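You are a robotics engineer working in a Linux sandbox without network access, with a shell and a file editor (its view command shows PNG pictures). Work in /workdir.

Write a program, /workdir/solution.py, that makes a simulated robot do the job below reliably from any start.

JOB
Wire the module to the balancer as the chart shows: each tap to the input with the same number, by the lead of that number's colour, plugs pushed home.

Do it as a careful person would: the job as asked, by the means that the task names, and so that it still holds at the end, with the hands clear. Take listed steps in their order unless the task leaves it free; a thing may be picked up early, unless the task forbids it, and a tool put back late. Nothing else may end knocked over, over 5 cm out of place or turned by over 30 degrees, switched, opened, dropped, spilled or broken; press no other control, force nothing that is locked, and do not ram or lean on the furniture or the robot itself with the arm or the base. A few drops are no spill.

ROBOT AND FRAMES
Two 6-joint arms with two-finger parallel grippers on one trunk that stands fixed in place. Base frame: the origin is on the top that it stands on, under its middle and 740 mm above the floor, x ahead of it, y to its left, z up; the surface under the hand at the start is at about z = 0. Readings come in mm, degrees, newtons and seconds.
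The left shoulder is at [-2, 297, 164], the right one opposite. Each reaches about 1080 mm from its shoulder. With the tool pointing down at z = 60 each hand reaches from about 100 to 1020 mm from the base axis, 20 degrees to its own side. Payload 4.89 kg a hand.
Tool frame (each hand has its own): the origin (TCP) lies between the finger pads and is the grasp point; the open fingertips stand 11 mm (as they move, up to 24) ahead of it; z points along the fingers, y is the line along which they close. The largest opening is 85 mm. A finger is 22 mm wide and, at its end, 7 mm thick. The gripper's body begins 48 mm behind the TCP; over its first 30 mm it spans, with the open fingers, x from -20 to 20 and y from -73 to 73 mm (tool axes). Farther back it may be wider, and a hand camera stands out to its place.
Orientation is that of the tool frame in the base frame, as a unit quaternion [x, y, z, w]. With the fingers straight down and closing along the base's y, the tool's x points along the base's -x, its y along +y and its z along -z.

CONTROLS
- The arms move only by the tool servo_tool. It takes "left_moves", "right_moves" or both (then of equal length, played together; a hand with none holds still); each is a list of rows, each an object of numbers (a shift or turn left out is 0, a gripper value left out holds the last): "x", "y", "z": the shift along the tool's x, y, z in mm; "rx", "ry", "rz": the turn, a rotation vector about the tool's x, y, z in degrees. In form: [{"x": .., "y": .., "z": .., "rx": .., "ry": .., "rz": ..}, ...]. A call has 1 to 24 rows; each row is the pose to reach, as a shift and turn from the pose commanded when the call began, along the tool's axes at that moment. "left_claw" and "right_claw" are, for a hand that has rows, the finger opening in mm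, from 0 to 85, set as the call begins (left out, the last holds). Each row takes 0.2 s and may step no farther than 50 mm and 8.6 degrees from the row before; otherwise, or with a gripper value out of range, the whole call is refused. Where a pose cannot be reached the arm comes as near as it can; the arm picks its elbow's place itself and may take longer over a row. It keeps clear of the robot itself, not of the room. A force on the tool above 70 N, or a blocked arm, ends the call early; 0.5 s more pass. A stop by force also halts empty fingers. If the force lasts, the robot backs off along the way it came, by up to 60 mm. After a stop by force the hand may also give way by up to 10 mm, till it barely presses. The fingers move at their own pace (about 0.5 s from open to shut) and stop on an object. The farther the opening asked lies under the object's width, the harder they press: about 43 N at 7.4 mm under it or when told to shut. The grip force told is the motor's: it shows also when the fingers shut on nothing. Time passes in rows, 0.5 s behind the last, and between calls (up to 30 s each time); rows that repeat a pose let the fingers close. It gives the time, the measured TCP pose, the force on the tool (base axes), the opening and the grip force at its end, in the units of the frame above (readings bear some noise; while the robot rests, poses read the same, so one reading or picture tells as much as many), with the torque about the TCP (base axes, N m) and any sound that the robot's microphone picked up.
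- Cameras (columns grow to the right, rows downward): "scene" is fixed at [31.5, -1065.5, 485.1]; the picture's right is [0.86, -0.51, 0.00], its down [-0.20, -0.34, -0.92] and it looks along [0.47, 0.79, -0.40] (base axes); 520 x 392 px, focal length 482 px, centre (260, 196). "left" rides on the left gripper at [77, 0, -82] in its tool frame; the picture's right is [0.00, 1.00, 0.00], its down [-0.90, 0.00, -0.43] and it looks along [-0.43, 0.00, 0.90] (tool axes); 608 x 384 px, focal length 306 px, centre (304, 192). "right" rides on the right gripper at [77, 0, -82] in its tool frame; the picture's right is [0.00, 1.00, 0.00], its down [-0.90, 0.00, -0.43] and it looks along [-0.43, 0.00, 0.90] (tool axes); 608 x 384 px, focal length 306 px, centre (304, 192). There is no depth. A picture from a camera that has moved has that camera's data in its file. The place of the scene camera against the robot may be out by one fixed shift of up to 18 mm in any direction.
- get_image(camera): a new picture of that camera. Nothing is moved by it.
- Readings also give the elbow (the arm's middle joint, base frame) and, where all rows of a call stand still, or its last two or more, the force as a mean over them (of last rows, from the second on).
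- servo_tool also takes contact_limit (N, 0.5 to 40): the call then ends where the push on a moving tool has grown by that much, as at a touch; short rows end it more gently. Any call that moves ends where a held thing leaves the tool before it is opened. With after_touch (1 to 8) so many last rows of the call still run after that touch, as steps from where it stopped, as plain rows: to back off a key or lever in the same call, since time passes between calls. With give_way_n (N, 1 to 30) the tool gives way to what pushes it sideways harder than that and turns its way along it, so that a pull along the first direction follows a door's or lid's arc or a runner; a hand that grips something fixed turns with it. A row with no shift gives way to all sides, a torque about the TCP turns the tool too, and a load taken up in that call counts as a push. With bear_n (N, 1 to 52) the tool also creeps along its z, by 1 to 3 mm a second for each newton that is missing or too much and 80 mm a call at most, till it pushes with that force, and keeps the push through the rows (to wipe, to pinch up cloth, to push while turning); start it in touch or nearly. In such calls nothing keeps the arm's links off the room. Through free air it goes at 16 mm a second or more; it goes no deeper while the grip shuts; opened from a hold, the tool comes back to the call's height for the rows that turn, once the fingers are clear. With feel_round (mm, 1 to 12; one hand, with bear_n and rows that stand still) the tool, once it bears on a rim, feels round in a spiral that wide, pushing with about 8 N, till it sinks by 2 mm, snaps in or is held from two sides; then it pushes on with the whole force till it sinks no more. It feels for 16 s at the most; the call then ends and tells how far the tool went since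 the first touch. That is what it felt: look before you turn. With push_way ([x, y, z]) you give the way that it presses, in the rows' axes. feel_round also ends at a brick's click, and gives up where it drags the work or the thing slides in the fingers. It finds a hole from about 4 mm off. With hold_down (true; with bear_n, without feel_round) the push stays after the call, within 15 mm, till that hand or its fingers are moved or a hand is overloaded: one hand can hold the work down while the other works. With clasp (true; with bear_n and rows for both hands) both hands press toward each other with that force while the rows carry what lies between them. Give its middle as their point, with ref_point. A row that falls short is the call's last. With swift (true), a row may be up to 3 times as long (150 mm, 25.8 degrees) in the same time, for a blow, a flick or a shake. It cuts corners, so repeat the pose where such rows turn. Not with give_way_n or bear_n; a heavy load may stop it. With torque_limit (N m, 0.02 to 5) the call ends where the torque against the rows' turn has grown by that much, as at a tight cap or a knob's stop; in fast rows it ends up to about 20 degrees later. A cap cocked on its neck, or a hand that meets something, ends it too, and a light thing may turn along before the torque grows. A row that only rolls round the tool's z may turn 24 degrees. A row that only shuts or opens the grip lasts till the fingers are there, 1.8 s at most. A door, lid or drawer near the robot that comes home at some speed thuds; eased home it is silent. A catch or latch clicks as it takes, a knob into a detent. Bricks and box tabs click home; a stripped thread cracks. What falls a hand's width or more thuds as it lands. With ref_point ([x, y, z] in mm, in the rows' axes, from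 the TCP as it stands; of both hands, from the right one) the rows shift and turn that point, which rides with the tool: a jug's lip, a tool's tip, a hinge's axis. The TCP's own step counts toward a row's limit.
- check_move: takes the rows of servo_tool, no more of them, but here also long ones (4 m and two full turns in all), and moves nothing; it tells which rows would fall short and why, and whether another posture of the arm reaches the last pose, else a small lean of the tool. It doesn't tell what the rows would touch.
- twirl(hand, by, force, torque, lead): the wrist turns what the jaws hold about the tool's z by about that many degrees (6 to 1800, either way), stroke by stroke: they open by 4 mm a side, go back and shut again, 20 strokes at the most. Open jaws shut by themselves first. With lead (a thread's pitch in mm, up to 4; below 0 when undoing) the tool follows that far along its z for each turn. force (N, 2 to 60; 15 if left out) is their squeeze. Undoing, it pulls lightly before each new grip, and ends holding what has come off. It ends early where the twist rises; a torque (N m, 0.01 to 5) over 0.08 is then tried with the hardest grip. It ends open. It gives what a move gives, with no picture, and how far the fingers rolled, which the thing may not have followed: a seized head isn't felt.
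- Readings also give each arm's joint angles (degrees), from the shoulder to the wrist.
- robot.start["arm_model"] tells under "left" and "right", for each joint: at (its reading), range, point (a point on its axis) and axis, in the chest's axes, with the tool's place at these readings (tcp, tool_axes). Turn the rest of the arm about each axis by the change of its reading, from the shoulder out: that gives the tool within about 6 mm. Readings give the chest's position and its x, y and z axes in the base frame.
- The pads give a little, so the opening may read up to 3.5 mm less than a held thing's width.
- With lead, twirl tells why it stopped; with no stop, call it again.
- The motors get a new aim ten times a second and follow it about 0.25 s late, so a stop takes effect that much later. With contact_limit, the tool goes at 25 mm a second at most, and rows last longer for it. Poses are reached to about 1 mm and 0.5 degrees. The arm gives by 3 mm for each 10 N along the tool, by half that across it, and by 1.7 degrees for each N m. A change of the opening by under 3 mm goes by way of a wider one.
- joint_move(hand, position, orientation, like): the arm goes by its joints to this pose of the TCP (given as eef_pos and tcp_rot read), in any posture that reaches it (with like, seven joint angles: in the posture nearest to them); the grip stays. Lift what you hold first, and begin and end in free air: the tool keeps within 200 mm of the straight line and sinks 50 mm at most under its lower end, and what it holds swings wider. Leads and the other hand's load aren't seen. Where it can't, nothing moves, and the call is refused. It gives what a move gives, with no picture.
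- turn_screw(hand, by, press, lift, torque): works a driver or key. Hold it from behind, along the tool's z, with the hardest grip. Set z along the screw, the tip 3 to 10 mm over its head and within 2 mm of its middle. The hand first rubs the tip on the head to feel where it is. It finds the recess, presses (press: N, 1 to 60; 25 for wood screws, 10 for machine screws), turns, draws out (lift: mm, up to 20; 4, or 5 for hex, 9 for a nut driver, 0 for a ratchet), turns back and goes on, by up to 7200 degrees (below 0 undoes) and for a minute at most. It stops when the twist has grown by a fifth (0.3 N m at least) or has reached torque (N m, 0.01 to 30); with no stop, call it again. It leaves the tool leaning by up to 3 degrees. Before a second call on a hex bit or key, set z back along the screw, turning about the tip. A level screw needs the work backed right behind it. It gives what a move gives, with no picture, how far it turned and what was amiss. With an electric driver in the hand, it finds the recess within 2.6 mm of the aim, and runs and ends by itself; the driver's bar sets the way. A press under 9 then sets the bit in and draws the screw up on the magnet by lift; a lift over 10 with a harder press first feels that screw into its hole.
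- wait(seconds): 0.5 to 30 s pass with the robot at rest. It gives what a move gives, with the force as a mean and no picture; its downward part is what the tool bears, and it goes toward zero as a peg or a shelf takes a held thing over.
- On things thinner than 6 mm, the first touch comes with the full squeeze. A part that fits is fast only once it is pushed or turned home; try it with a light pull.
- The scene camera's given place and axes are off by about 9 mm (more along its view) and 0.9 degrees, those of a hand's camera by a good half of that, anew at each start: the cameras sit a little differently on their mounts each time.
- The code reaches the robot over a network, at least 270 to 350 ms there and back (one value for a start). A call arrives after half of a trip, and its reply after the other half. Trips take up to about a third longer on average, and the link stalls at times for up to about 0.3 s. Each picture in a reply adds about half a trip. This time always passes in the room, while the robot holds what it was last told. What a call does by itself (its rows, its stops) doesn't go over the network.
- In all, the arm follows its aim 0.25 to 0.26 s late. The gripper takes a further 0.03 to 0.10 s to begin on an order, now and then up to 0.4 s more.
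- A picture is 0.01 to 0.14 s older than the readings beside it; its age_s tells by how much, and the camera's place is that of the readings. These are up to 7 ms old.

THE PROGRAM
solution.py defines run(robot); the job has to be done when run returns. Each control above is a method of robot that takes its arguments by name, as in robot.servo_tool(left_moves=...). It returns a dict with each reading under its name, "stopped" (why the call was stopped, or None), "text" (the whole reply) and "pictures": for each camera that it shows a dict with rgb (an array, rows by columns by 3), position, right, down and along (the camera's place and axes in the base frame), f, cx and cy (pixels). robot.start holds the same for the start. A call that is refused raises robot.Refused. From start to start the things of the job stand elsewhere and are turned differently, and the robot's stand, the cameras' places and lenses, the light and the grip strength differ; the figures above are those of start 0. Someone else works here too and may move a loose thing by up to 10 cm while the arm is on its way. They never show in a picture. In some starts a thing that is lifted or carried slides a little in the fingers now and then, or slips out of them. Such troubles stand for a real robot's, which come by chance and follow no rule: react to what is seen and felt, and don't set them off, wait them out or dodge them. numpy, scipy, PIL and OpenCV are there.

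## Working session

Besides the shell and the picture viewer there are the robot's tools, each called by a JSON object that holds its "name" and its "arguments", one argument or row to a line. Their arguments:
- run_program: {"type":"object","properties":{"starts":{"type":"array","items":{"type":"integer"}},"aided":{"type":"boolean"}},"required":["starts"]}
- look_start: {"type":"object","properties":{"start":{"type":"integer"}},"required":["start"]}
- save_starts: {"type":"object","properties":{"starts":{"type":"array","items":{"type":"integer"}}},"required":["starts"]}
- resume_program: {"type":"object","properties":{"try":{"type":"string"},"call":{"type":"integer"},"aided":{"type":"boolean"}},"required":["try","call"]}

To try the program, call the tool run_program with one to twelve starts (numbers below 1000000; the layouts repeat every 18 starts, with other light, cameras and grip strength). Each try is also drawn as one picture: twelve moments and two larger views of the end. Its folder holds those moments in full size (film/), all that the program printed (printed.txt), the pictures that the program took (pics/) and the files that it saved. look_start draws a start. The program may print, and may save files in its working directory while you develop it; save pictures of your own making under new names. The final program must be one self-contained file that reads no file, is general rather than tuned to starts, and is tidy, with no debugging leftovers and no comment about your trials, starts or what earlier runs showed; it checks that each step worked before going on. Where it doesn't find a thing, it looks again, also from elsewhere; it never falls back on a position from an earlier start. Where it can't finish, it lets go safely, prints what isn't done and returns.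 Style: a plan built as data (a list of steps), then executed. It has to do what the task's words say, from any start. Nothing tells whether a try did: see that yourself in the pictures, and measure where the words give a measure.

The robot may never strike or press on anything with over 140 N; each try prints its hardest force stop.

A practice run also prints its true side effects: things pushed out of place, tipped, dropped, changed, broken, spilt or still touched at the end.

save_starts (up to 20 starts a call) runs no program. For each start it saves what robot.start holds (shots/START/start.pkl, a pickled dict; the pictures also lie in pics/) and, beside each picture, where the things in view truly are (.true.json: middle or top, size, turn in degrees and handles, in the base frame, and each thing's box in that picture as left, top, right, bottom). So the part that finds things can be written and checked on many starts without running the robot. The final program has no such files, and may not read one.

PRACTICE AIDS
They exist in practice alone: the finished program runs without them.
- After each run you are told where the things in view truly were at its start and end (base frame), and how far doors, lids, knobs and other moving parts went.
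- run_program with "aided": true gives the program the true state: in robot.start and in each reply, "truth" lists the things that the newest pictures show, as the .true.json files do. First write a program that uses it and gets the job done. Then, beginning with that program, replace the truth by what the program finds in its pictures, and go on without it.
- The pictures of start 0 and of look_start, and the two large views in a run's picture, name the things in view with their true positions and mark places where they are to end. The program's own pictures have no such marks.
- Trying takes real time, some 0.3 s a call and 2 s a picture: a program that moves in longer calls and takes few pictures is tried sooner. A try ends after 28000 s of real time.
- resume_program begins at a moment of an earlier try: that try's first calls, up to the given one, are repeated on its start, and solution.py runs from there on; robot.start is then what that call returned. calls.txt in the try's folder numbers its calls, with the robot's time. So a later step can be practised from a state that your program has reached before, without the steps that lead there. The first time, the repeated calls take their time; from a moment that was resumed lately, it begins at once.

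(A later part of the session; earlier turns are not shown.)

```bash
cd /workdir && cat src/p9*.py
```

```text
# ---------------------------------------------------------------- the job

ORDER = (4, 3, 2, 1, 5, 6, 7, 8)
ROUNDS, MOST_TUGS = 4, 20
Step = namedtuple("Step", "title action arguments tries")
Find = namedtuple("Find", "point socket mate anchor")


class Lead:
    """One lead: its sockets, its colour, and what has been tried on it."""

    def __init__(self, number, colour):
        self.sockets, self.colour = [Socket(box, number) for box in SOCKET_TOP], colour
        self.side = 1 if number < 4 else -1
        self.failures, self.places, self.hints = [], [], []
        self.stuck, self.pinched, self.tugs = None, False, 0

    def twist(self):
        """By how many degrees to twist its plug before the next tug, if it is pinched."""
        return 90 * (self.tugs % 3 == 2)

    def setbacks(self, point):
        """The tool poses that have failed on the plug at this point."""
        return [tool for place, tool in self.failures if distance(place, point) < 25]

    def repeats(self, point, grasp):
        """How often much the same grasp has failed on the plug at this point."""
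        return sum(distance(grasp.T[:3, 3], tool[:3, 3]) < 10 and angle_between(grasp.T, tool) < 20
                   for tool in self.setbacks(point))


class Job:
    def __init__(self, robot):
        self.rig = Rig(robot)
        self.bench = Bench(self.rig)
        self.handler = Handler(self.rig, self.bench)
        self.leads, self.views, self.verified = [], [], set()

    def find_boxes(self):
        if not self.bench.tables:
            self.bench.find_boxes()

    def read_chart(self):
        if not self.bench.tables:
            raise Trouble("the boxes have not been found")
        if not self.leads:
            self.leads = [Lead(number, colour) for number, colour in enumerate(self.bench.read_chart())]

    def open_sockets(self, lead):
        return [socket for socket in lead.sockets if socket not in self.bench.plugged]

    def place(self, socket):
        return self.bench.seated(socket)[:3, 3]

    def loose(self, point):
        return all(distance(point, self.place(socket)) > 18 for socket in self.bench.plugged)

    def standing(self, point, slack):
        """Whether a plug with its middle here stands in a hole or a socket."""
        holes = np.vstack([self.bench.holes()] + [self.bench.sockets(box) for box in SOCKET_TOP])
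        return np.linalg.norm(holes + UP * BODY[2] - point, axis=1).min() < slack

    def surveys(self, lead):
        """Sets of pictures in which the lead's plugs may show: first its side of the bench, then farther afield."""
        bench, (x, y) = self.bench, self.bench.rows["balancer"][:2]
        for side, eyes in ((lead.side, [(70, 260, 0), (260, 260, 8)]), (lead.side, [(90, 60, 0), (250, 60, 5), (-20, 100, -12)]),
                           (lead.side, [(-10, 330, -15), (130, 470, 0), (300, 420, 15)]), (-lead.side, [(70, 260, 0), (260, 260, 8)])):
            poses = [looking(np.array([x + ahead, y + side * aside, 390]), lean) for ahead, aside, lean in eyes]
            for hand in HANDS[::side]:
                self.rig.park(OTHER[hand], poses)
                self.views = bench.try_looks(hand, poses)
                if self.views:
                    yield self.views
                    break

    def candidates(self, lead, views):
        """Places where a loose plug of this lead seems to be, the one to take first at the front."""
        bench, sockets = self.bench, self.open_sockets(lead)
        points = lead.hints + bench.standing_spots(views, lead.colour)
        points += [spot for spot, _ in bench.spots(views, lead.colour)
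                   if self.loose(spot) and all(distance(spot, point) > 35 for point in points)]
        if len(sockets) == 1:
            anchor = self.place(next(socket for socket in lead.sockets if socket not in sockets))
            return [Find(point, sockets[0], anchor, anchor) for point in points if distance(point, anchor) < LEASH + 70][:4]
        options = []
        for rank, point in enumerate(points[:4]):
            other = points[0 if rank else min(1, len(points) - 1)]
            mate = None if other is point else other
            anchor = mate if self.standing(other, 14) else None
            cramped = min(thing.gap(point) for thing in bench.things()[:2]) < 60 or self.strip_beside(point) is not None
            cost = 400 * len(lead.setbacks(point)) + 1000 * (rank > 1) - 150 * self.standing(point, 14) - 200 * cramped
            cost -= 300 * (rank < len(lead.hints))
            pulls = [max(distance(other, self.place(socket)) - 270, 0) * (1 if anchor is None else 5)
                     + 0.3 * abs(point[0] - self.place(socket)[0]) - 1000 * (distance(point, self.place(socket)) < 14)
                     for socket in sockets]
            options.append((cost + min(pulls), Find(point, sockets[np.argmin(pulls)], mate, anchor)))
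        return [find for _, find in sorted(options, key=lambda option: option[0])]

    def study(self, lead, point):
        """Look closely at a place.  Gives the pose of the lead's plug there and the pictures, or None."""
        bench, views, standing = self.bench, [], self.standing(point, 1)
        for count in range(1, 6):
            views.append(bench.close_look(point, views))
            if count > 1 and not standing:
                spots = [spot for spot, _ in bench.spots(views, lead.colour, 2)
                         if distance(spot[:2], point[:2]) < 60 and self.loose(spot)]
                if not spots and count > 2:
                    return None
                point = spots[0] if spots else point
            if count > 2:
                holes = np.vstack([bench.holes()] + [self.place(socket) - UP * BODY[2] for socket in self.open_sockets(lead)])
                fit = fit_plug(views, lead.colour, point, bench.things(), bench.strips(), holes)
                quality = fit.quality + 0.28 * (self.standing(fit.T[:3, 3], 4) and fit.T[2, 2] < -0.95)
                if quality < 0.4 or not self.loose(fit.T[:3, 3]):
                    return None
                if quality > 0.5 and (fit.lead > 0.025 or count == 5):
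                    return fit.T, views
        return None

    def finds(self, lead):
        """Places worth a close look, survey after survey; a plug that is known to be stuck comes last."""
        seen, stuck = [], []
        for count, views in enumerate(self.surveys(lead)):
            if count == 0:
                self.bench.follow_module(views)
            for find in self.candidates(lead, views):
                if all(distance(find.point, point) > 20 for point in seen):
                    seen.append(find.point)
                    if lead.stuck is not None and distance(find.point, lead.stuck) < 40:
                        stuck.append(find)
                    else:
                        yield find
        yield from stuck

    def locate(self, lead):
        """Find a loose plug of the lead.  Gives its pose, the close pictures of it, and what was found from afar."""
        for find in self.finds(lead):
            with contextlib.suppress(Trouble):
                found = self.study(lead, find.point)
                if found is not None:
                    return *found, find
        self.call_for_tow(lead, np.mean([self.place(socket) for socket in lead.sockets], axis=0) * [1, 1, 0])
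        raise Trouble("no loose plug of it was found")

    def call_for_tow(self, lead, point):
        """Have the lead's other plug taken next, out of its socket if need be, to drag this one into the open."""
        lead.stuck = point
        for socket in lead.sockets:
            if self.bench.plugged.pop(socket, None):
                lead.hints = [self.place(socket)]

    def choose(self, lead, T, views, find):
        """The best grasp, the lead's course, and whether the plug can go to the socket without being laid down."""
        handler, point, best = self.handler, T[:3, 3], (-np.inf, None, None, False)
        in_reach = find.anchor is None or distance(find.anchor, self.place(find.socket) + UP * 70) < LEASH
        takers = {hand: handler.takers(OTHER[hand], find.socket) for hand in HANDS}
        for reach, leaning, most in ((60, False, 80), (120, True, 300)):
            points, own = clutter(views, T, lead.colour, reach)
            course = lead_course(T, points[own], find.mate)
            for grasp in rank_grasps(self.rig, T, grasp_options(T, points[own], leaning), points, own, most):
                if grasp.merit <= best[0]:
                    break
                hold = Hold(grasp.hand, grasp.kind, grasp.T, T, course)
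                seating = handler.prospect(hold, find.socket, takers[grasp.hand]) if in_reach else None
                if seating is None:
                    cost = 9 * (grasp.kind in PINCHED)
                else:
                    cost = 0.7 * min(seating, 9) + 3 * len(lead.setbacks(point))
                option = (grasp.merit - cost - 3 * lead.repeats(point, grasp), grasp, course, seating is not None)
                best = max(best, option, key=lambda option: option[0])
            if best[0] > -11:
                break
        return best[1:]

    @contextlib.contextmanager
    def attempt(self, lead, point, grasp):
        """If what follows goes wrong, note the grasp as a failure and lay the plug down if it is still held."""
        try:
            yield
        except Trouble:
            lead.failures.append((point, grasp.T))
            if self.handler.hold is not None and self.handler.holds():
                with contextlib.suppress(Trouble):
                    self.lay_down(lead, point)
            raise

    def connect(self, lead, T, views, find):
        """Take a loose plug of the lead and seat it or, if it lies badly, lay it down in a better place."""
        handler, point = self.handler, T[:3, 3]
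        grasp, course, direct = self.choose(lead, T, views, find)
        if grasp is None or len(lead.setbacks(point)) % 4 == 3:
            lead.failures.append((point, T))
            self.call_for_tow(lead, point)
            raise Trouble("its plug cannot be taken where it lies")
        towing = lead.stuck is not None and distance(lead.stuck, point) > 40 and len(self.open_sockets(lead)) == 2
        with self.attempt(lead, point, grasp):
            handler.seize(grasp, T, lead.colour, course, None if towing else find.anchor)
            handler.lift()
            if towing:
                handler.tow(lead.stuck, lead.side)
            lead.stuck = None
            if not direct:
                return self.lay_down(lead, point)
            if grasp.kind == "pin":
                handler.hand_over(find.socket)
            handler.insert(find.socket)
            self.bench.plugged[find.socket] = lead.colour

    def lay_down(self, lead, origin):
        handler, hand = self.handler, self.handler.hold.hand
        load = self.rig.loads[hand]
        for place in self.bench.free_places(self.views, lead.colour, origin, load, hand, lead.places + [origin]):
            with contextlib.suppress(NoWay):
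                handler.put_down(place, origin if load.anchor is None else load.anchor)
                lead.places.append(place)
                lead.hints = [place + UP * 4]
                return
        raise Trouble("there is no place to lay the plug down")

    def strip_beside(self, point):
        """The strip on or against which a plug with its middle here lies, if any."""
        strip = min(self.bench.strips(), key=lambda strip: strip.gap(point))
        return strip if strip.gap(point) < 18 and not self.standing(point, 5) else None

    def pinched_pose(self, lead, T):
        """The plug's pose with its boot in a strip, if it seems to point there or the plug has not come away; or None."""
        strip = self.strip_beside(T[:3, 3])
        if strip is not None:
            for roll in LOOK_ALIKE_TURNS[:4 if len(lead.setbacks(T[:3, 3])) % 2 else 1]:
                if strip.gap(carry(T @ roll, BOOT_END)) < 1:
                    return T @ roll
        return None

    def freeing_grasp(self, lead, T, strip, points, own):
        """The firmest grasp with which the plug can be swung up onto the strip, or None."""
        best, ways = (-np.inf, None), {kind: mountings(T, kind, strip, lead.twist()) for kind in FACES}
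        for grasp in rank_grasps(self.rig, T, freeing_options(T), points, own)[:120]:
            merit = grasp.merit - 5 * lead.repeats(T[:3, 3], grasp)
            if merit - ways[grasp.kind][0][0] > best[0] + 0.5:
                merit -= self.handler.mounting(grasp.hand, grasp.kind, inverse(grasp.T) @ T, ways[grasp.kind])[0]
                best = max(best, (merit, grasp), key=lambda option: option[0])
        return best[1]

    def free(self, lead, T, views, find):
        """Try to work a pinched lead loose, and lay its plug down."""
        handler, point = self.handler, T[:3, 3]
        strip, (points, own) = self.strip_beside(point), clutter(views, T, lead.colour, 60)
        grasp = self.freeing_grasp(lead, T, strip, points, own)
        if grasp is None:
            return self.connect(lead, T, views, find)
        with self.attempt(lead, point, grasp):
            handler.seize(grasp, T, lead.colour, lead_course(T, points[own], find.mate), find.anchor)
            if handler.comes_up(7) or handler.holds() and handler.work_free(strip, lead.twist()):
                lead.pinched = False
                return self.lay_down(lead, point)
            handler.let_go(25)
            lead.failures.append((point, grasp.T))
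            lead.tugs += 1

    def wire(self, number, hard_cases):
        """Seat both plugs of a lead.  One that is pinched in a strip is a hard case, left till the strips are clear."""
        if not self.leads:
            raise Trouble("the chart has not been read")
        lead = self.leads[number - 1]
        for _ in range(8):
            if not self.open_sockets(lead) or lead.pinched and not (hard_cases and lead.tugs < MOST_TUGS):
                return
            T, views, find = self.locate(lead)
            self.verified = {socket for socket in self.verified if abs(socket.number - number + 1) > 1}
            pinched = self.pinched_pose(lead, T)
            if pinched is None:
                lead.hints = []
                self.connect(lead, T, views, find)
            else:
                lead.pinched, lead.hints = True, [T[:3, 3]]
                if hard_cases:
                    self.free(lead, pinched, views, find)
        if self.open_sockets(lead):
            raise Trouble("its plug does not come to lie well")

    def check(self):
        """Press on the seated plugs; one that is missing or not home counts as loose again."""
        sockets = sorted(set(self.bench.plugged) - self.verified)
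        if sockets:
            self.bench.find_module_again()
        for socket in sockets:
            height = self.handler.press(socket)
            if -3.5 < height < HOME_WITHIN:
                self.verified.add(socket)
            else:
                del self.bench.plugged[socket]
                self.leads[socket.number].hints += [self.place(socket)] * bool(height > 0)

    def retire(self):
        for hand in HANDS:
            self.rig.travel(hand, PARKING[hand][0], 85)

    def undone(self):
        if not self.leads:
            return ["all of the wiring"]
        return [f"{lead.colour} lead to the {socket.box}" for lead in self.leads for socket in self.open_sockets(lead)]

    def execute(self, step):
        for _ in range(step.tries):
            try:
                return step.action(self, *step.arguments)
            except Trouble as trouble:
                print(f"{step.title}: {trouble}")
                if self.handler.hold is not None:
                    with contextlib.suppress(Trouble):
                        self.handler.give_up()


def run(robot):
    plan = [Step("find the boxes", Job.find_boxes, (), 2), Step("read the chart", Job.read_chart, (), 2)]
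    plan += [Step(f"wire lead {number}", Job.wire, (number, hard_cases), 5)
             for hard_cases in (False, True) for number in ORDER]
    plan += [Step("press every plug home", Job.check, (), 2), Step("clear the hands", Job.retire, (), 3)]
    job = Job(robot)
    for _ in range(ROUNDS):
        for step in plan:
            job.execute(step)
        if not job.undone():
            print("All eight leads are wired.")
            return
    print("Not done:", ", ".join(job.undone()))
```

```bash
cd /workdir && python3 build.py hooks.py e10.py && sed -n 55,195p src/p8_hands.py
```

```text
    def passed(self, tool, taking):
        """The other hand's hold once it has taken the plug over; the poses are of this hand and of that."""
        T = tool @ self.grip
        course = Course(self.course.far_end, heading(T), self.winding(tool)[0])
        return Hold(OTHER[self.hand], "top", taking, T, course)

    def best_seat(self, seats, shunned=()):
        """Of these yaws and tool poses, the one with the lead little wound and the boot toward the other box."""
        yaws, windings = seats[0], self.winding(seats[1])
        costs = np.minimum(np.abs(yaws), 90) / 18 + np.maximum(np.abs(windings) - 100, 0) / 12
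        costs += sum(12 * (np.abs(windings - winding) < 65) for winding in shunned)
        return min(map(Seat, costs, yaws, windings))

    def passing_cost(self, tool, grip, seats):
        """What it costs to seat the plug if the other hand takes it over with this grip."""
        return self.passed(tool, tool @ self.grip @ grip).best_seat(seats).cost + 2.0 * (grip[0, 0] > 0)

    def offers(self, headings, slopes):
        """Axes of the plug that show its back to the other hand."""
        upright = frame(UP, self.grip[2, :3]).T
        return [frame(turn(UP, 90 * SIDE[self.hand] + by) @ turn([0, 1, 0], slope) @ [1, 0, 0], -UP) @ upright
                for by in headings for slope in slopes]

    def fitting(self, takers, spare):
        """Those of the other hand's grips that leave this much room between the two hands."""
        giving, T = posture(self.hand, self.tool, 22), self.tool @ self.grip
        return [(grip, seats) for grip, seats in takers
                if hands_gap(giving, posture(OTHER[self.hand], T @ grip, WELCOME))[0] > spare]


class Handler:
    """Takes, passes, carries and seats one plug at a time."""

    def __init__(self, rig, bench):
        self.rig, self.bench = rig, bench
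        self.hold = self.colour = None

    # -------- taking and letting go

    def plug(self):
        return self.rig.at[self.hold.hand] @ self.hold.grip

    def shut(self, hand, kind):
        low, high = WIDTHS[kind]
        return low < self.rig.claw(hand, SHUT_TO.get(kind, 0)) < high

    def holds(self):
        low, high = WIDTHS[self.hold.kind]
        return max(low - 0.5, 0.5) < self.rig.opening[self.hold.hand] < high + 1

    def check_hold(self):
        if not self.holds():
            raise Trouble(f"the plug slipped in the {self.hold.hand} hand")

    def nudge(self, by, step=STEP_MM, **options):
        hand = self.hold.hand
        return self.rig.line(hand, shifted(self.rig.aim[hand], by), step, **options)

    def approach(self, hand, goal, slack):
        """Move in along the fingers, gently.  False if something was in the way."""
        rig = self.rig
        if rig.settle(hand, backed(goal, 16), 0.8, 7):
            for _ in range(2):
                short = (goal[:3, 3] - rig.at[hand][:3, 3]) @ goal[:3, 2]
                if short < 0.6 or not rig.line(hand, backed(rig.aim[hand], -short), 3.5, contact_limit=6):
                    break
        return distance(rig.at[hand][:3, 3], goal[:3, 3]) < slack

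    def withdraw(self, hand, opening, by=55):
        self.rig.claw(hand, opening)
        self.rig.line(hand, backed(self.rig.aim[hand], by), 25)

    def seize(self, grasp, T, colour, course, anchor):
        """Close the fingers on the plug; anchor is where the other end of its lead is held fast, if it is."""
        rig, hand = self.rig, grasp.hand
        rig.park(OTHER[hand], [grasp.T, backed(grasp.T, 48)])
        rig.travel(hand, backed(grasp.T, 48), grasp.opening)
        if not self.approach(hand, grasp.T, 3.5 if grasp.kind == "pin" else 6):
            self.withdraw(hand, grasp.opening)
            raise Trouble("the fingers met something on the way in")
        tool = rig.at[hand]
        if not self.shut(hand, grasp.kind):
            width = rig.opening[hand]
            self.withdraw(hand, max(grasp.opening, width + 5))
            raise Trouble(f"the fingers shut to {width} mm")
        self.hold, self.colour = Hold(hand, grasp.kind, tool, T, course), colour
        hang = self.hold.hang()
        rig.loads[hand] = Load(np.clip(hang, 25, 60), anchor, LEASH - 0.5 * hang)

    def lift(self):
        pin = self.plug()[:3, 2]
        risen = self.nudge(32 * (-pin if pin[2] < -0.9 and self.hold.kind == "top" else UP), 8, contact_limit=PUSH_LIMIT)
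        self.check_hold()
        if not risen and self.rig.stopped:
            raise Trouble("the plug does not come up")

    def carry_to(self, goal):
        self.rig.travel(self.hold.hand, goal)
        self.check_hold()

    def measure(self, views):
        """Find anew how the plug sits in the fingers."""
        hold = self.hold
        grip, quality = fit_held(views, self.colour, self.rig.at[hold.hand], hold.grip, hold.kind)
        if quality < 0.2 and hold.kind == "pin":
            raise Trouble("the plug is not seen in the hand")
        if quality > 0.1:
            hold.grip = grip

    def let_go(self, opening):
        hold, self.hold = self.hold, None
        del self.rig.loads[hold.hand]
        self.withdraw(hold.hand, max(opening, OPENINGS.get(hold.kind, 0)))

    def put_down(self, place, toward):
        """Lay the held plug on the mat at this place, with its lead running toward that point if the arm allows."""
        rig, hold = self.rig, self.hold
        hand, grip, hang, axes = hold.hand, hold.grip, hold.hang(), rig.aim[hold.hand][:3, :3]
        if hold.kind == "top":
            axes = turn(np.cross(UP, self.plug()[:3, 0]) @ axes[:, 1] * axes[:, 1], 35) @ axes
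        points = np.vstack([finger_points(25)] + [carry(grip, OUTLINE)] * (hold.kind != "lead"))
        height = 3 + 5 * (hold.kind == "lead") - (points @ axes[2]).min()
        options = []
        for yaw in range(-150, 181, 30):
            turned = turn(UP, yaw) @ axes
            run = unit(turned @ (UP * TIP - grip[:3, 3] if hang else grip[:3, 0]) * [1, 1, 0])
            tool = pose((place - turned @ grip[:3, 3]) * [1, 1, 0] + UP * height, turned)
            above = shifted(tool, UP * max(70, hang + 20) - run * max(hang - 45, 0))
            if rig.gap(hand, [tool, above], 25, 2).min() > 0:
                cost = 0.003 * abs(yaw) + 0.008 * abs(hold.winding(tool)[0]) - run @ unit((toward - place) * [1, 1, 0])
                options.append((cost, tool, above))
        for _, tool, above in sorted(options, key=lambda option: option[0]):
            with contextlib.suppress(NoWay):
                rig.park(OTHER[hand], [tool, above])
                self.carry_to(above)
                rig.line(hand, tool, 5, contact_limit=6)
                return self.let_go(25)
        raise NoWay("there is no way to lay the plug down")

    def give_up(self):
        """Lower whatever is held till it rests on something, and let it go."""
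```

{"name": "run_program", "arguments": {
  "starts": [1,2,3,5,8,9,12,19,23]
}}

```text
start 1: the program ran to its end; ended at 425 s after 225 calls; force stops 0; side effects: none; picture: runs/032_start1/film.png
truly, at the start (base frame, mm): black lead middle [288.0, 301.0, 16.0]; black plug middle [430.0, 251.0, 31.0], turned 90.0 degrees; black plug middle [164.0, 235.0, 7.0], turned 8.0 degrees; brown lead middle [287.0, 331.0, 15.0]; brown plug middle [430.0, 293.0, 31.0], turned 90.0 degrees; red lead middle [269.0, 188.0, 10.0]; red plug middle [356.0, 199.0, 7.0], turned 41.0 degrees; red plug middle [151.0, 150.0, 7.0], turned -149.0 degrees; orange lead middle [298.0, 238.0, 12.0]; orange plug middle [430.0, 209.0, 31.0], turned 90.0 degrees; orange plug middle [185.0, 183.0, 31.0], turned 57.0 degrees; yellow lead middle [377.0, -319.0, 19.0]; yellow plug middle [501.0, -306.0, 7.0], turned 117.0 degrees; yellow plug middle [210.0, -309.0, 31.0], turned 90.0 degrees; green lead middle [318.0, -304.0, 11.0]; green plug middle [397.0, -316.0, 12.0], turned -63.0 degrees
truly, at the end (base frame, mm): black lead middle [288.0, 301.0, 16.0]; black plug middle [430.0, 251.0, 31.0], turned 90.0 degrees; black plug middle [164.0, 235.0, 7.0], turned 8.0 degrees; brown lead middle [287.0, 331.0, 15.0]; brown plug middle [430.0, 293.0, 31.0], turned 90.0 degrees; brown plug middle [150.0, 283.0, 8.0], turned 55.0 degrees; red lead middle [269.0, 188.0, 10.0]; red plug middle [356.0, 199.0, 7.0], turned 41.0 degrees; red plug middle [151.0, 150.0, 7.0], turned -149.0 degrees; orange lead middle [298.0, 238.0, 12.0]; orange plug middle [430.0, 209.0, 31.0], turned 90.0 degrees; orange plug middle [185.0, 183.0, 31.0], turned 57.0 degrees; yellow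 lead middle [370.0, -332.0, 17.0]; yellow plug middle [493.0, -316.0, 7.0], turned 112.0 degrees; yellow plug middle [210.0, -309.0, 31.0], turned 82.0 degrees; green lead middle [355.0, -329.0, 20.0]
dev time limit

start 2: the program ran to its end; ended at 424 s after 217 calls; force stops 0; side effects: tap lead yellow a is still touched; picture: runs/032_start2/film.png
truly, at the start (base frame, mm): black lead middle [402.0, 141.0, 15.0]; black plug middle [530.0, 90.0, 7.0], turned 61.0 degrees; black plug middle [236.0, 93.0, 31.0], turned 129.0 degrees; brown lead middle [255.0, 162.0, 5.0]; brown plug middle [373.0, 85.0, 10.0], turned 92.0 degrees; brown plug middle [103.0, 160.0, 7.0], turned -22.0 degrees; red lead middle [407.0, 64.0, 13.0]; red plug middle [538.0, -7.0, 8.0], turned 161.0 degrees; red plug middle [303.0, 39.0, 7.0], turned 160.0 degrees; orange lead middle [314.0, 104.0, 19.0]; orange plug middle [480.0, 59.0, 31.0], turned 90.0 degrees; orange plug middle [215.0, 50.0, 12.0], turned -87.0 degrees; yellow lead middle [413.0, -466.0, 24.0]; yellow plug middle [543.0, -459.0, 7.0], turned 5.0 degrees; green lead middle [275.0, -349.0, 42.0]; blue lead middle [329.0, -660.0, 5.0]
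truly, at the end (base frame, mm): black lead middle [402.0, 141.0, 15.0]; black plug middle [530.0, 90.0, 7.0], turned 61.0 degrees; black plug middle [236.0, 93.0, 31.0], turned 129.0 degrees; brown lead middle [255.0, 162.0, 5.0]; brown plug middle [373.0, 85.0, 10.0], turned 92.0 degrees; brown plug middle [103.0, 160.0, 7.0], turned -22.0 degrees; red lead middle [407.0, 64.0, 13.0]; red plug middle [538.0, -7.0, 8.0], turned 161.0 degrees; red plug middle [303.0, 39.0, 7.0], turned 160.0 degrees; orange lead middle [314.0, 104.0, 19.0]; orange plug middle [480.0, 59.0, 31.0], turned 90.0 degrees; orange plug middle [215.0, 50.0, 12.0], turned -87.0 degrees; yellow lead middle [487.0, -524.0, 38.0]; yellow plug middle [592.0, -555.0, 89.0], turned 90.0 degrees; yellow plug middle [432.0, -637.0, 8.0], turned -139.0 degrees; green lead middle [275.0, -349.0, 42.0]
dev time limit

start 3: the program ran to its end; ended at 421 s after 212 calls; force stops 0; side effects: tap lead yellow b is still touched; picture: runs/032_start3/film.png
truly, at the start (base frame, mm): black lead middle [446.0, 332.0, 22.0]; black plug middle [564.0, 306.0, 7.0], turned -160.0 degrees; black plug middle [260.0, 301.0, 31.0], turned 90.0 degrees; brown lead middle [403.0, 402.0, 8.0]; brown plug middle [485.0, 419.0, 8.0], turned 7.0 degrees; red lead middle [424.0, 182.0, 4.0]; red plug middle [487.0, 171.0, 10.0], turned -26.0 degrees; red plug middle [343.0, 79.0, 7.0], turned 68.0 degrees; orange lead middle [401.0, 321.0, 15.0]; orange plug middle [545.0, 285.0, 7.0], turned -176.0 degrees; orange plug middle [260.0, 259.0, 31.0], turned 89.0 degrees; yellow lead middle [406.0, -256.0, 21.0]; yellow plug middle [531.0, -272.0, 7.0], turned -167.0 degrees; yellow plug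 middle [223.0, -257.0, 14.0], turned -60.0 degrees; green lead middle [377.0, -213.0, 21.0]; green plug middle [541.0, -188.0, 8.0], turned -133.0 degrees
truly, at the end (base frame, mm): black lead middle [446.0, 332.0, 22.0]; black plug middle [564.0, 306.0, 7.0], turned -160.0 degrees; black plug middle [260.0, 301.0, 31.0], turned 90.0 degrees; brown lead middle [403.0, 402.0, 8.0]; brown plug middle [485.0, 419.0, 8.0], turned 7.0 degrees; brown plug middle [260.0, 343.0, 31.0], turned 90.0 degrees; red lead middle [424.0, 182.0, 4.0]; red plug middle [343.0, 79.0, 7.0], turned 68.0 degrees; orange lead middle [401.0, 321.0, 15.0]; orange plug middle [545.0, 285.0, 7.0], turned -176.0 degrees; orange plug middle [260.0, 259.0, 31.0], turned 89.0 degrees; yellow lead middle [403.0, -229.0, 28.0]; yellow plug middle [528.0, -213.0, 10.0], turned 96.0 degrees; yellow plug middle [230.0, -271.0, 37.0], turned 122.0 degrees; green lead middle [378.0, -211.0, 21.0]; green plug middle [542.0, -187.0, 8.0], turned -133.0 degrees
dev time limit

start 5: the program ran to its end; ended at 426 s after 205 calls; force stops 0; side effects: none; picture: runs/032_start5/film.png
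truly, at the start (base frame, mm): black lead middle [320.0, 410.0, 12.0]; black plug middle [430.0, 351.0, 31.0], turned 90.0 degrees; black plug middle [210.0, 351.0, 31.0], turned 90.0 degrees; brown lead middle [383.0, 424.0, 10.0]; brown plug middle [490.0, 370.0, 7.0], turned -149.0 degrees; brown plug middle [210.0, 393.0, 31.0], turned 90.0 degrees; red lead middle [367.0, 302.0, 18.0]; red plug middle [359.0, 233.0, 8.0], turned -35.0 degrees; red plug middle [263.0, 280.0, 7.0], turned 25.0 degrees; orange lead middle [370.0, 322.0, 18.0]; orange plug middle [504.0, 297.0, 7.0], turned -111.0 degrees; orange plug middle [210.0, 309.0, 31.0], turned 90.0 degrees; yellow lead middle [271.0, -248.0, 21.0]; yellow plug middle [430.0, -209.0, 31.0], turned 90.0 degrees; yellow plug middle [131.0, -208.0, 7.0], turned -20.0 degrees; green lead middle [272.0, -205.0, 20.0]
truly, at the end (base frame, mm): black lead middle [320.0, 410.0, 12.0]; black plug middle [430.0, 351.0, 31.0], turned 90.0 degrees; brown lead middle [383.0, 424.0, 10.0]; brown plug middle [490.0, 370.0, 7.0], turned -149.0 degrees; red lead middle [367.0, 302.0, 18.0]; red plug middle [359.0, 233.0, 8.0], turned -35.0 degrees; red plug middle [263.0, 280.0, 7.0], turned 25.0 degrees; orange lead middle [370.0, 322.0, 18.0]; orange plug middle [504.0, 297.0, 7.0], turned -111.0 degrees; yellow lead middle [276.0, -269.0, 20.0]; yellow plug middle [430.0, -209.0, 31.0], turned 90.0 degrees; yellow plug middle [128.0, -257.0, 7.0], turned 135.0 degrees; green lead middle [273.0, -213.0, 18.0]; green plug middle [430.0, -167.0, 31.0], turned 90.0 degrees; green plug middle [163.0, -169.0, 7.0], turned 105.0 degrees; blue lead middle [374.0, -304.0, 20.0]
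dev time limit

start 8: the program ran to its end; ended at 421 s after 214 calls; force stops 0; side effects: none; picture: runs/032_start8/film.png
truly, at the start (base frame, mm): black lead middle [384.0, 354.0, 13.0]; black plug middle [516.0, 309.0, 17.0], turned 27.0 degrees; black plug middle [260.0, 301.0, 31.0], turned 90.0 degrees; brown lead middle [366.0, 348.0, 12.0]; brown plug middle [482.0, 400.0, 9.0], turned -32.0 degrees; brown plug middle [186.0, 292.0, 8.0], turned 9.0 degrees; red lead middle [434.0, 221.0, 11.0]; red plug middle [530.0, 183.0, 7.0], turned -115.0 degrees; red plug middle [392.0, 196.0, 7.0], turned 104.0 degrees; orange lead middle [395.0, 260.0, 24.0]; orange plug middle [543.0, 282.0, 7.0], turned -169.0 degrees; orange plug middle [228.0, 237.0, 25.0], turned 0.0 degrees; yellow lead middle [418.0, -312.0, 23.0]; yellow plug middle [543.0, -281.0, 7.0], turned -149.0 degrees; yellow plug middle [260.0, -259.0, 31.0], turned 90.0 degrees; green lead middle [437.0, -207.0, 29.0]
truly, at the end (base frame, mm): black lead middle [403.0, 181.0, 56.0]; black plug middle [425.0, 118.0, 107.0], turned 86.0 degrees; black plug middle [330.0, 295.0, 10.0], turned -38.0 degrees; brown lead middle [364.0, 356.0, 11.0]; brown plug middle [484.0, 407.0, 8.0], turned -42.0 degrees; brown plug middle [187.0, 292.0, 8.0], turned 11.0 degrees; red lead middle [434.0, 221.0, 11.0]; red plug middle [530.0, 184.0, 7.0], turned -116.0 degrees; red plug middle [392.0, 196.0, 7.0], turned 105.0 degrees; orange lead middle [395.0, 260.0, 23.0]; orange plug middle [544.0, 278.0, 7.0], turned -166.0 degrees; orange plug middle [230.0, 237.0, 25.0], turned -2.0 degrees; yellow lead middle [418.0, -312.0, 23.0]; yellow plug middle [543.0, -281.0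, 7.0], turned -149.0 degrees; yellow plug middle [260.0, -259.0, 31.0], turned 90.0 degrees; green lead middle [437.0, -207.0, 29.0]
dev time limit

start 9: the program ran to its end; ended at 141 s after 79 calls; force stops 0; side effects: none; picture: runs/032_start9/film.png
truly, at the start (base frame, mm): black lead middle [336.0, 245.0, 16.0]; black plug middle [480.0, 201.0, 31.0], turned 90.0 degrees; black plug middle [191.0, 181.0, 8.0], turned 30.0 degrees; brown lead middle [247.0, 227.0, 16.0]; brown plug middle [363.0, 125.0, 10.0], turned 128.0 degrees; brown plug middle [116.0, 279.0, 7.0], turned -80.0 degrees; red lead middle [359.0, 116.0, 24.0]; red plug middle [523.0, 122.0, 8.0], turned 126.0 degrees; orange lead middle [370.0, 218.0, 12.0]; orange plug middle [480.0, 159.0, 31.0], turned 90.0 degrees; orange plug middle [260.0, 159.0, 31.0], turned 90.0 degrees; yellow lead middle [370.0, -418.0, 12.0]; yellow plug middle [480.0, -359.0, 31.0], turned 90.0 degrees; yellow plug middle [260.0, -359.0, 31.0], turned 90.0 degrees; green lead middle [416.0, -284.0, 18.0]; green plug middle [568.0, -338.0, 7.0], turned 108.0 degrees
truly, at the end (base frame, mm): black lead middle [336.0, 245.0, 16.0]; black plug middle [480.0, 201.0, 31.0], turned 90.0 degrees; black plug middle [191.0, 181.0, 8.0], turned 30.0 degrees; brown lead middle [247.0, 227.0, 16.0]; brown plug middle [363.0, 125.0, 10.0], turned 128.0 degrees; red lead middle [359.0, 116.0, 24.0]; red plug middle [523.0, 122.0, 8.0], turned 126.0 degrees; orange lead middle [370.0, 218.0, 12.0]; orange plug middle [480.0, 159.0, 31.0], turned 90.0 degrees; orange plug middle [260.0, 159.0, 31.0], turned 90.0 degrees; yellow lead middle [370.0, -418.0, 12.0]; yellow plug middle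 [480.0, -359.0, 31.0], turned 90.0 degrees; yellow plug middle [260.0, -359.0, 31.0], turned 90.0 degrees; green lead middle [416.0, -284.0, 18.0]; green plug middle [568.0, -338.0, 7.0], turned 108.0 degrees; green plug middle [316.0, -262.0, 7.0], turned -39.0 degrees

start 12: the program ran to its end; ended at 381 s after 193 calls; force stops 0; side effects: none; picture: runs/032_start12/film.png
truly, at the start (base frame, mm): black lead middle [298.0, 507.0, 17.0]; black plug middle [480.0, 501.0, 31.0], turned 90.0 degrees; brown lead middle [354.0, 637.0, 5.0]; brown plug middle [526.0, 622.0, 7.0], turned 152.0 degrees; brown plug middle [211.0, 621.0, 7.0], turned -74.0 degrees; red lead middle [301.0, 458.0, 12.0]; red plug middle [371.0, 375.0, 7.0], turned 145.0 degrees; orange lead middle [311.0, 468.0, 21.0]; orange plug middle [480.0, 459.0, 31.0], turned 90.0 degrees; orange plug middle [214.0, 466.0, 9.0], turned -91.0 degrees; yellow lead middle [314.0, -86.0, 22.0]; yellow plug middle [480.0, -59.0, 31.0], turned 90.0 degrees; yellow plug middle [184.0, -62.0, 7.0], turned 83.0 degrees; green lead middle [333.0, 35.0, 23.0]; green plug middle [451.0, 8.0, 16.0], turned -36.0 degrees; green plug middle [192.0, 76.0, 7.0], turned 91.0 degrees
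truly, at the end (base frame, mm): black lead middle [298.0, 507.0, 17.0]; black plug middle [480.0, 501.0, 31.0], turned 90.0 degrees; brown lead middle [354.0, 637.0, 5.0]; brown plug middle [526.0, 622.0, 7.0], turned 152.0 degrees; red lead middle [301.0, 458.0, 12.0]; red plug middle [371.0, 375.0, 7.0], turned 145.0 degrees; red plug middle [176.0, 407.0, 7.0], turned 4.0 degrees; orange lead middle [311.0, 468.0, 21.0]; orange plug middle [480.0, 459.0, 31.0], turned 90.0 degrees; orange plug middle [214.0, 466.0, 9.0], turned -91.0 degrees; yellow lead middle [314.0, -86.0, 21.0]; yellow plug middle [480.0, -59.0, 31.0], turned 89.0 degrees; green lead middle [400.0, 106.0, 94.0]; green plug middle [458.0, 135.0, 107.0], turned 99.0 degrees; green plug middle [275.0, 153.0, 62.0], turned 88.0 degrees; blue lead middle [323.0, -235.0, 3.0]

start 19: the program ran to its end; ended at 421 s after 232 calls; force stops 0; side effects: none; picture: runs/032_start19/film.png
truly, at the start (base frame, mm): black lead middle [288.0, 301.0, 16.0]; black plug middle [430.0, 251.0, 31.0], turned 90.0 degrees; brown lead middle [287.0, 331.0, 15.0]; brown plug middle [430.0, 293.0, 31.0], turned 90.0 degrees; red lead middle [269.0, 188.0, 10.0]; red plug middle [356.0, 199.0, 7.0], turned 41.0 degrees; orange lead middle [298.0, 238.0, 12.0]; orange plug middle [430.0, 209.0, 31.0], turned 90.0 degrees; yellow lead middle [377.0, -319.0, 19.0]; yellow plug middle [501.0, -306.0, 7.0], turned 117.0 degrees; yellow plug middle [210.0, -309.0, 31.0], turned 90.0 degrees; green lead middle [318.0, -304.0, 11.0]; green plug middle [397.0, -316.0, 12.0], turned -63.0 degrees; green plug middle [293.0, -188.0, 7.0], turned 81.0 degrees; blue lead middle [335.0, -439.0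, 7.0]; blue plug middle [477.0, -441.0, 11.0], turned 114.0 degrees
truly, at the end (base frame, mm): black lead middle [288.0, 301.0, 16.0]; brown lead middle [287.0, 331.0, 15.0]; red lead middle [269.0, 188.0, 10.0]; red plug middle [356.0, 199.0, 7.0], turned 41.0 degrees; orange lead middle [298.0, 238.0, 12.0]; yellow lead middle [367.0, -336.0, 17.0]; yellow plug middle [491.0, -320.0, 7.0], turned 106.0 degrees; yellow plug middle [210.0, -309.0, 31.0], turned 80.0 degrees; green lead middle [415.0, -273.0, 31.0]; green plug middle [395.0, -331.0, 27.0], turned -52.0 degrees; green plug middle [311.0, -196.0, 7.0], turned -65.0 degrees; blue lead middle [335.0, -439.0, 7.0]; blue plug middle [477.0, -441.0, 11.0], turned 114.0 degrees; blue plug middle [205.0, -449.0, 7.0], turned -153.0 degrees; white lead middle [380.0, -365.0, 17.0]; white plug middle [506.0, -367.0, 7.0], turned 120.0 degrees
dev time limit

start 23: the program ran to its end; ended at 421 s after 194 calls; force stops 0; side effects: none; picture: runs/032_start23/film.png
truly, at the start (base frame, mm): black lead middle [320.0, 410.0, 12.0]; black plug middle [430.0, 351.0, 31.0], turned 90.0 degrees; black plug middle [210.0, 351.0, 31.0], turned 90.0 degrees; brown lead middle [383.0, 424.0, 10.0]; brown plug middle [490.0, 371.0, 7.0], turned -149.0 degrees; brown plug middle [210.0, 393.0, 31.0], turned 90.0 degrees; red lead middle [367.0, 302.0, 18.0]; red plug middle [359.0, 233.0, 8.0], turned -35.0 degrees; red plug middle [263.0, 280.0, 7.0], turned 25.0 degrees; orange lead middle [370.0, 322.0, 18.0]; orange plug middle [504.0, 297.0, 7.0], turned -111.0 degrees; orange plug middle [210.0, 309.0, 31.0], turned 90.0 degrees; yellow lead middle [271.0, -248.0, 21.0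]; yellow plug middle [430.0, -209.0, 31.0], turned 90.0 degrees; yellow plug middle [131.0, -208.0, 7.0], turned -20.0 degrees; green lead middle [272.0, -205.0, 20.0]
truly, at the end (base frame, mm): black lead middle [320.0, 410.0, 12.0]; black plug middle [430.0, 351.0, 31.0], turned 90.0 degrees; black plug middle [210.0, 351.0, 31.0], turned 90.0 degrees; brown lead middle [383.0, 424.0, 10.0]; brown plug middle [490.0, 371.0, 7.0], turned -149.0 degrees; brown plug middle [210.0, 393.0, 31.0], turned 90.0 degrees; red lead middle [367.0, 302.0, 18.0]; red plug middle [359.0, 233.0, 8.0], turned -35.0 degrees; red plug middle [263.0, 280.0, 7.0], turned 25.0 degrees; orange lead middle [370.0, 322.0, 18.0]; orange plug middle [504.0, 297.0, 7.0], turned -111.0 degrees; orange plug middle [210.0, 309.0, 31.0], turned 90.0 degrees; yellow lead middle [283.0, -274.0, 21.0]; yellow plug middle [430.0, -209.0, 31.0], turned 105.0 degrees; yellow plug middle [137.0, -266.0, 7.0], turned -36.0 degrees; green lead middle [276.0, -207.0, 19.0]
dev time limit
```

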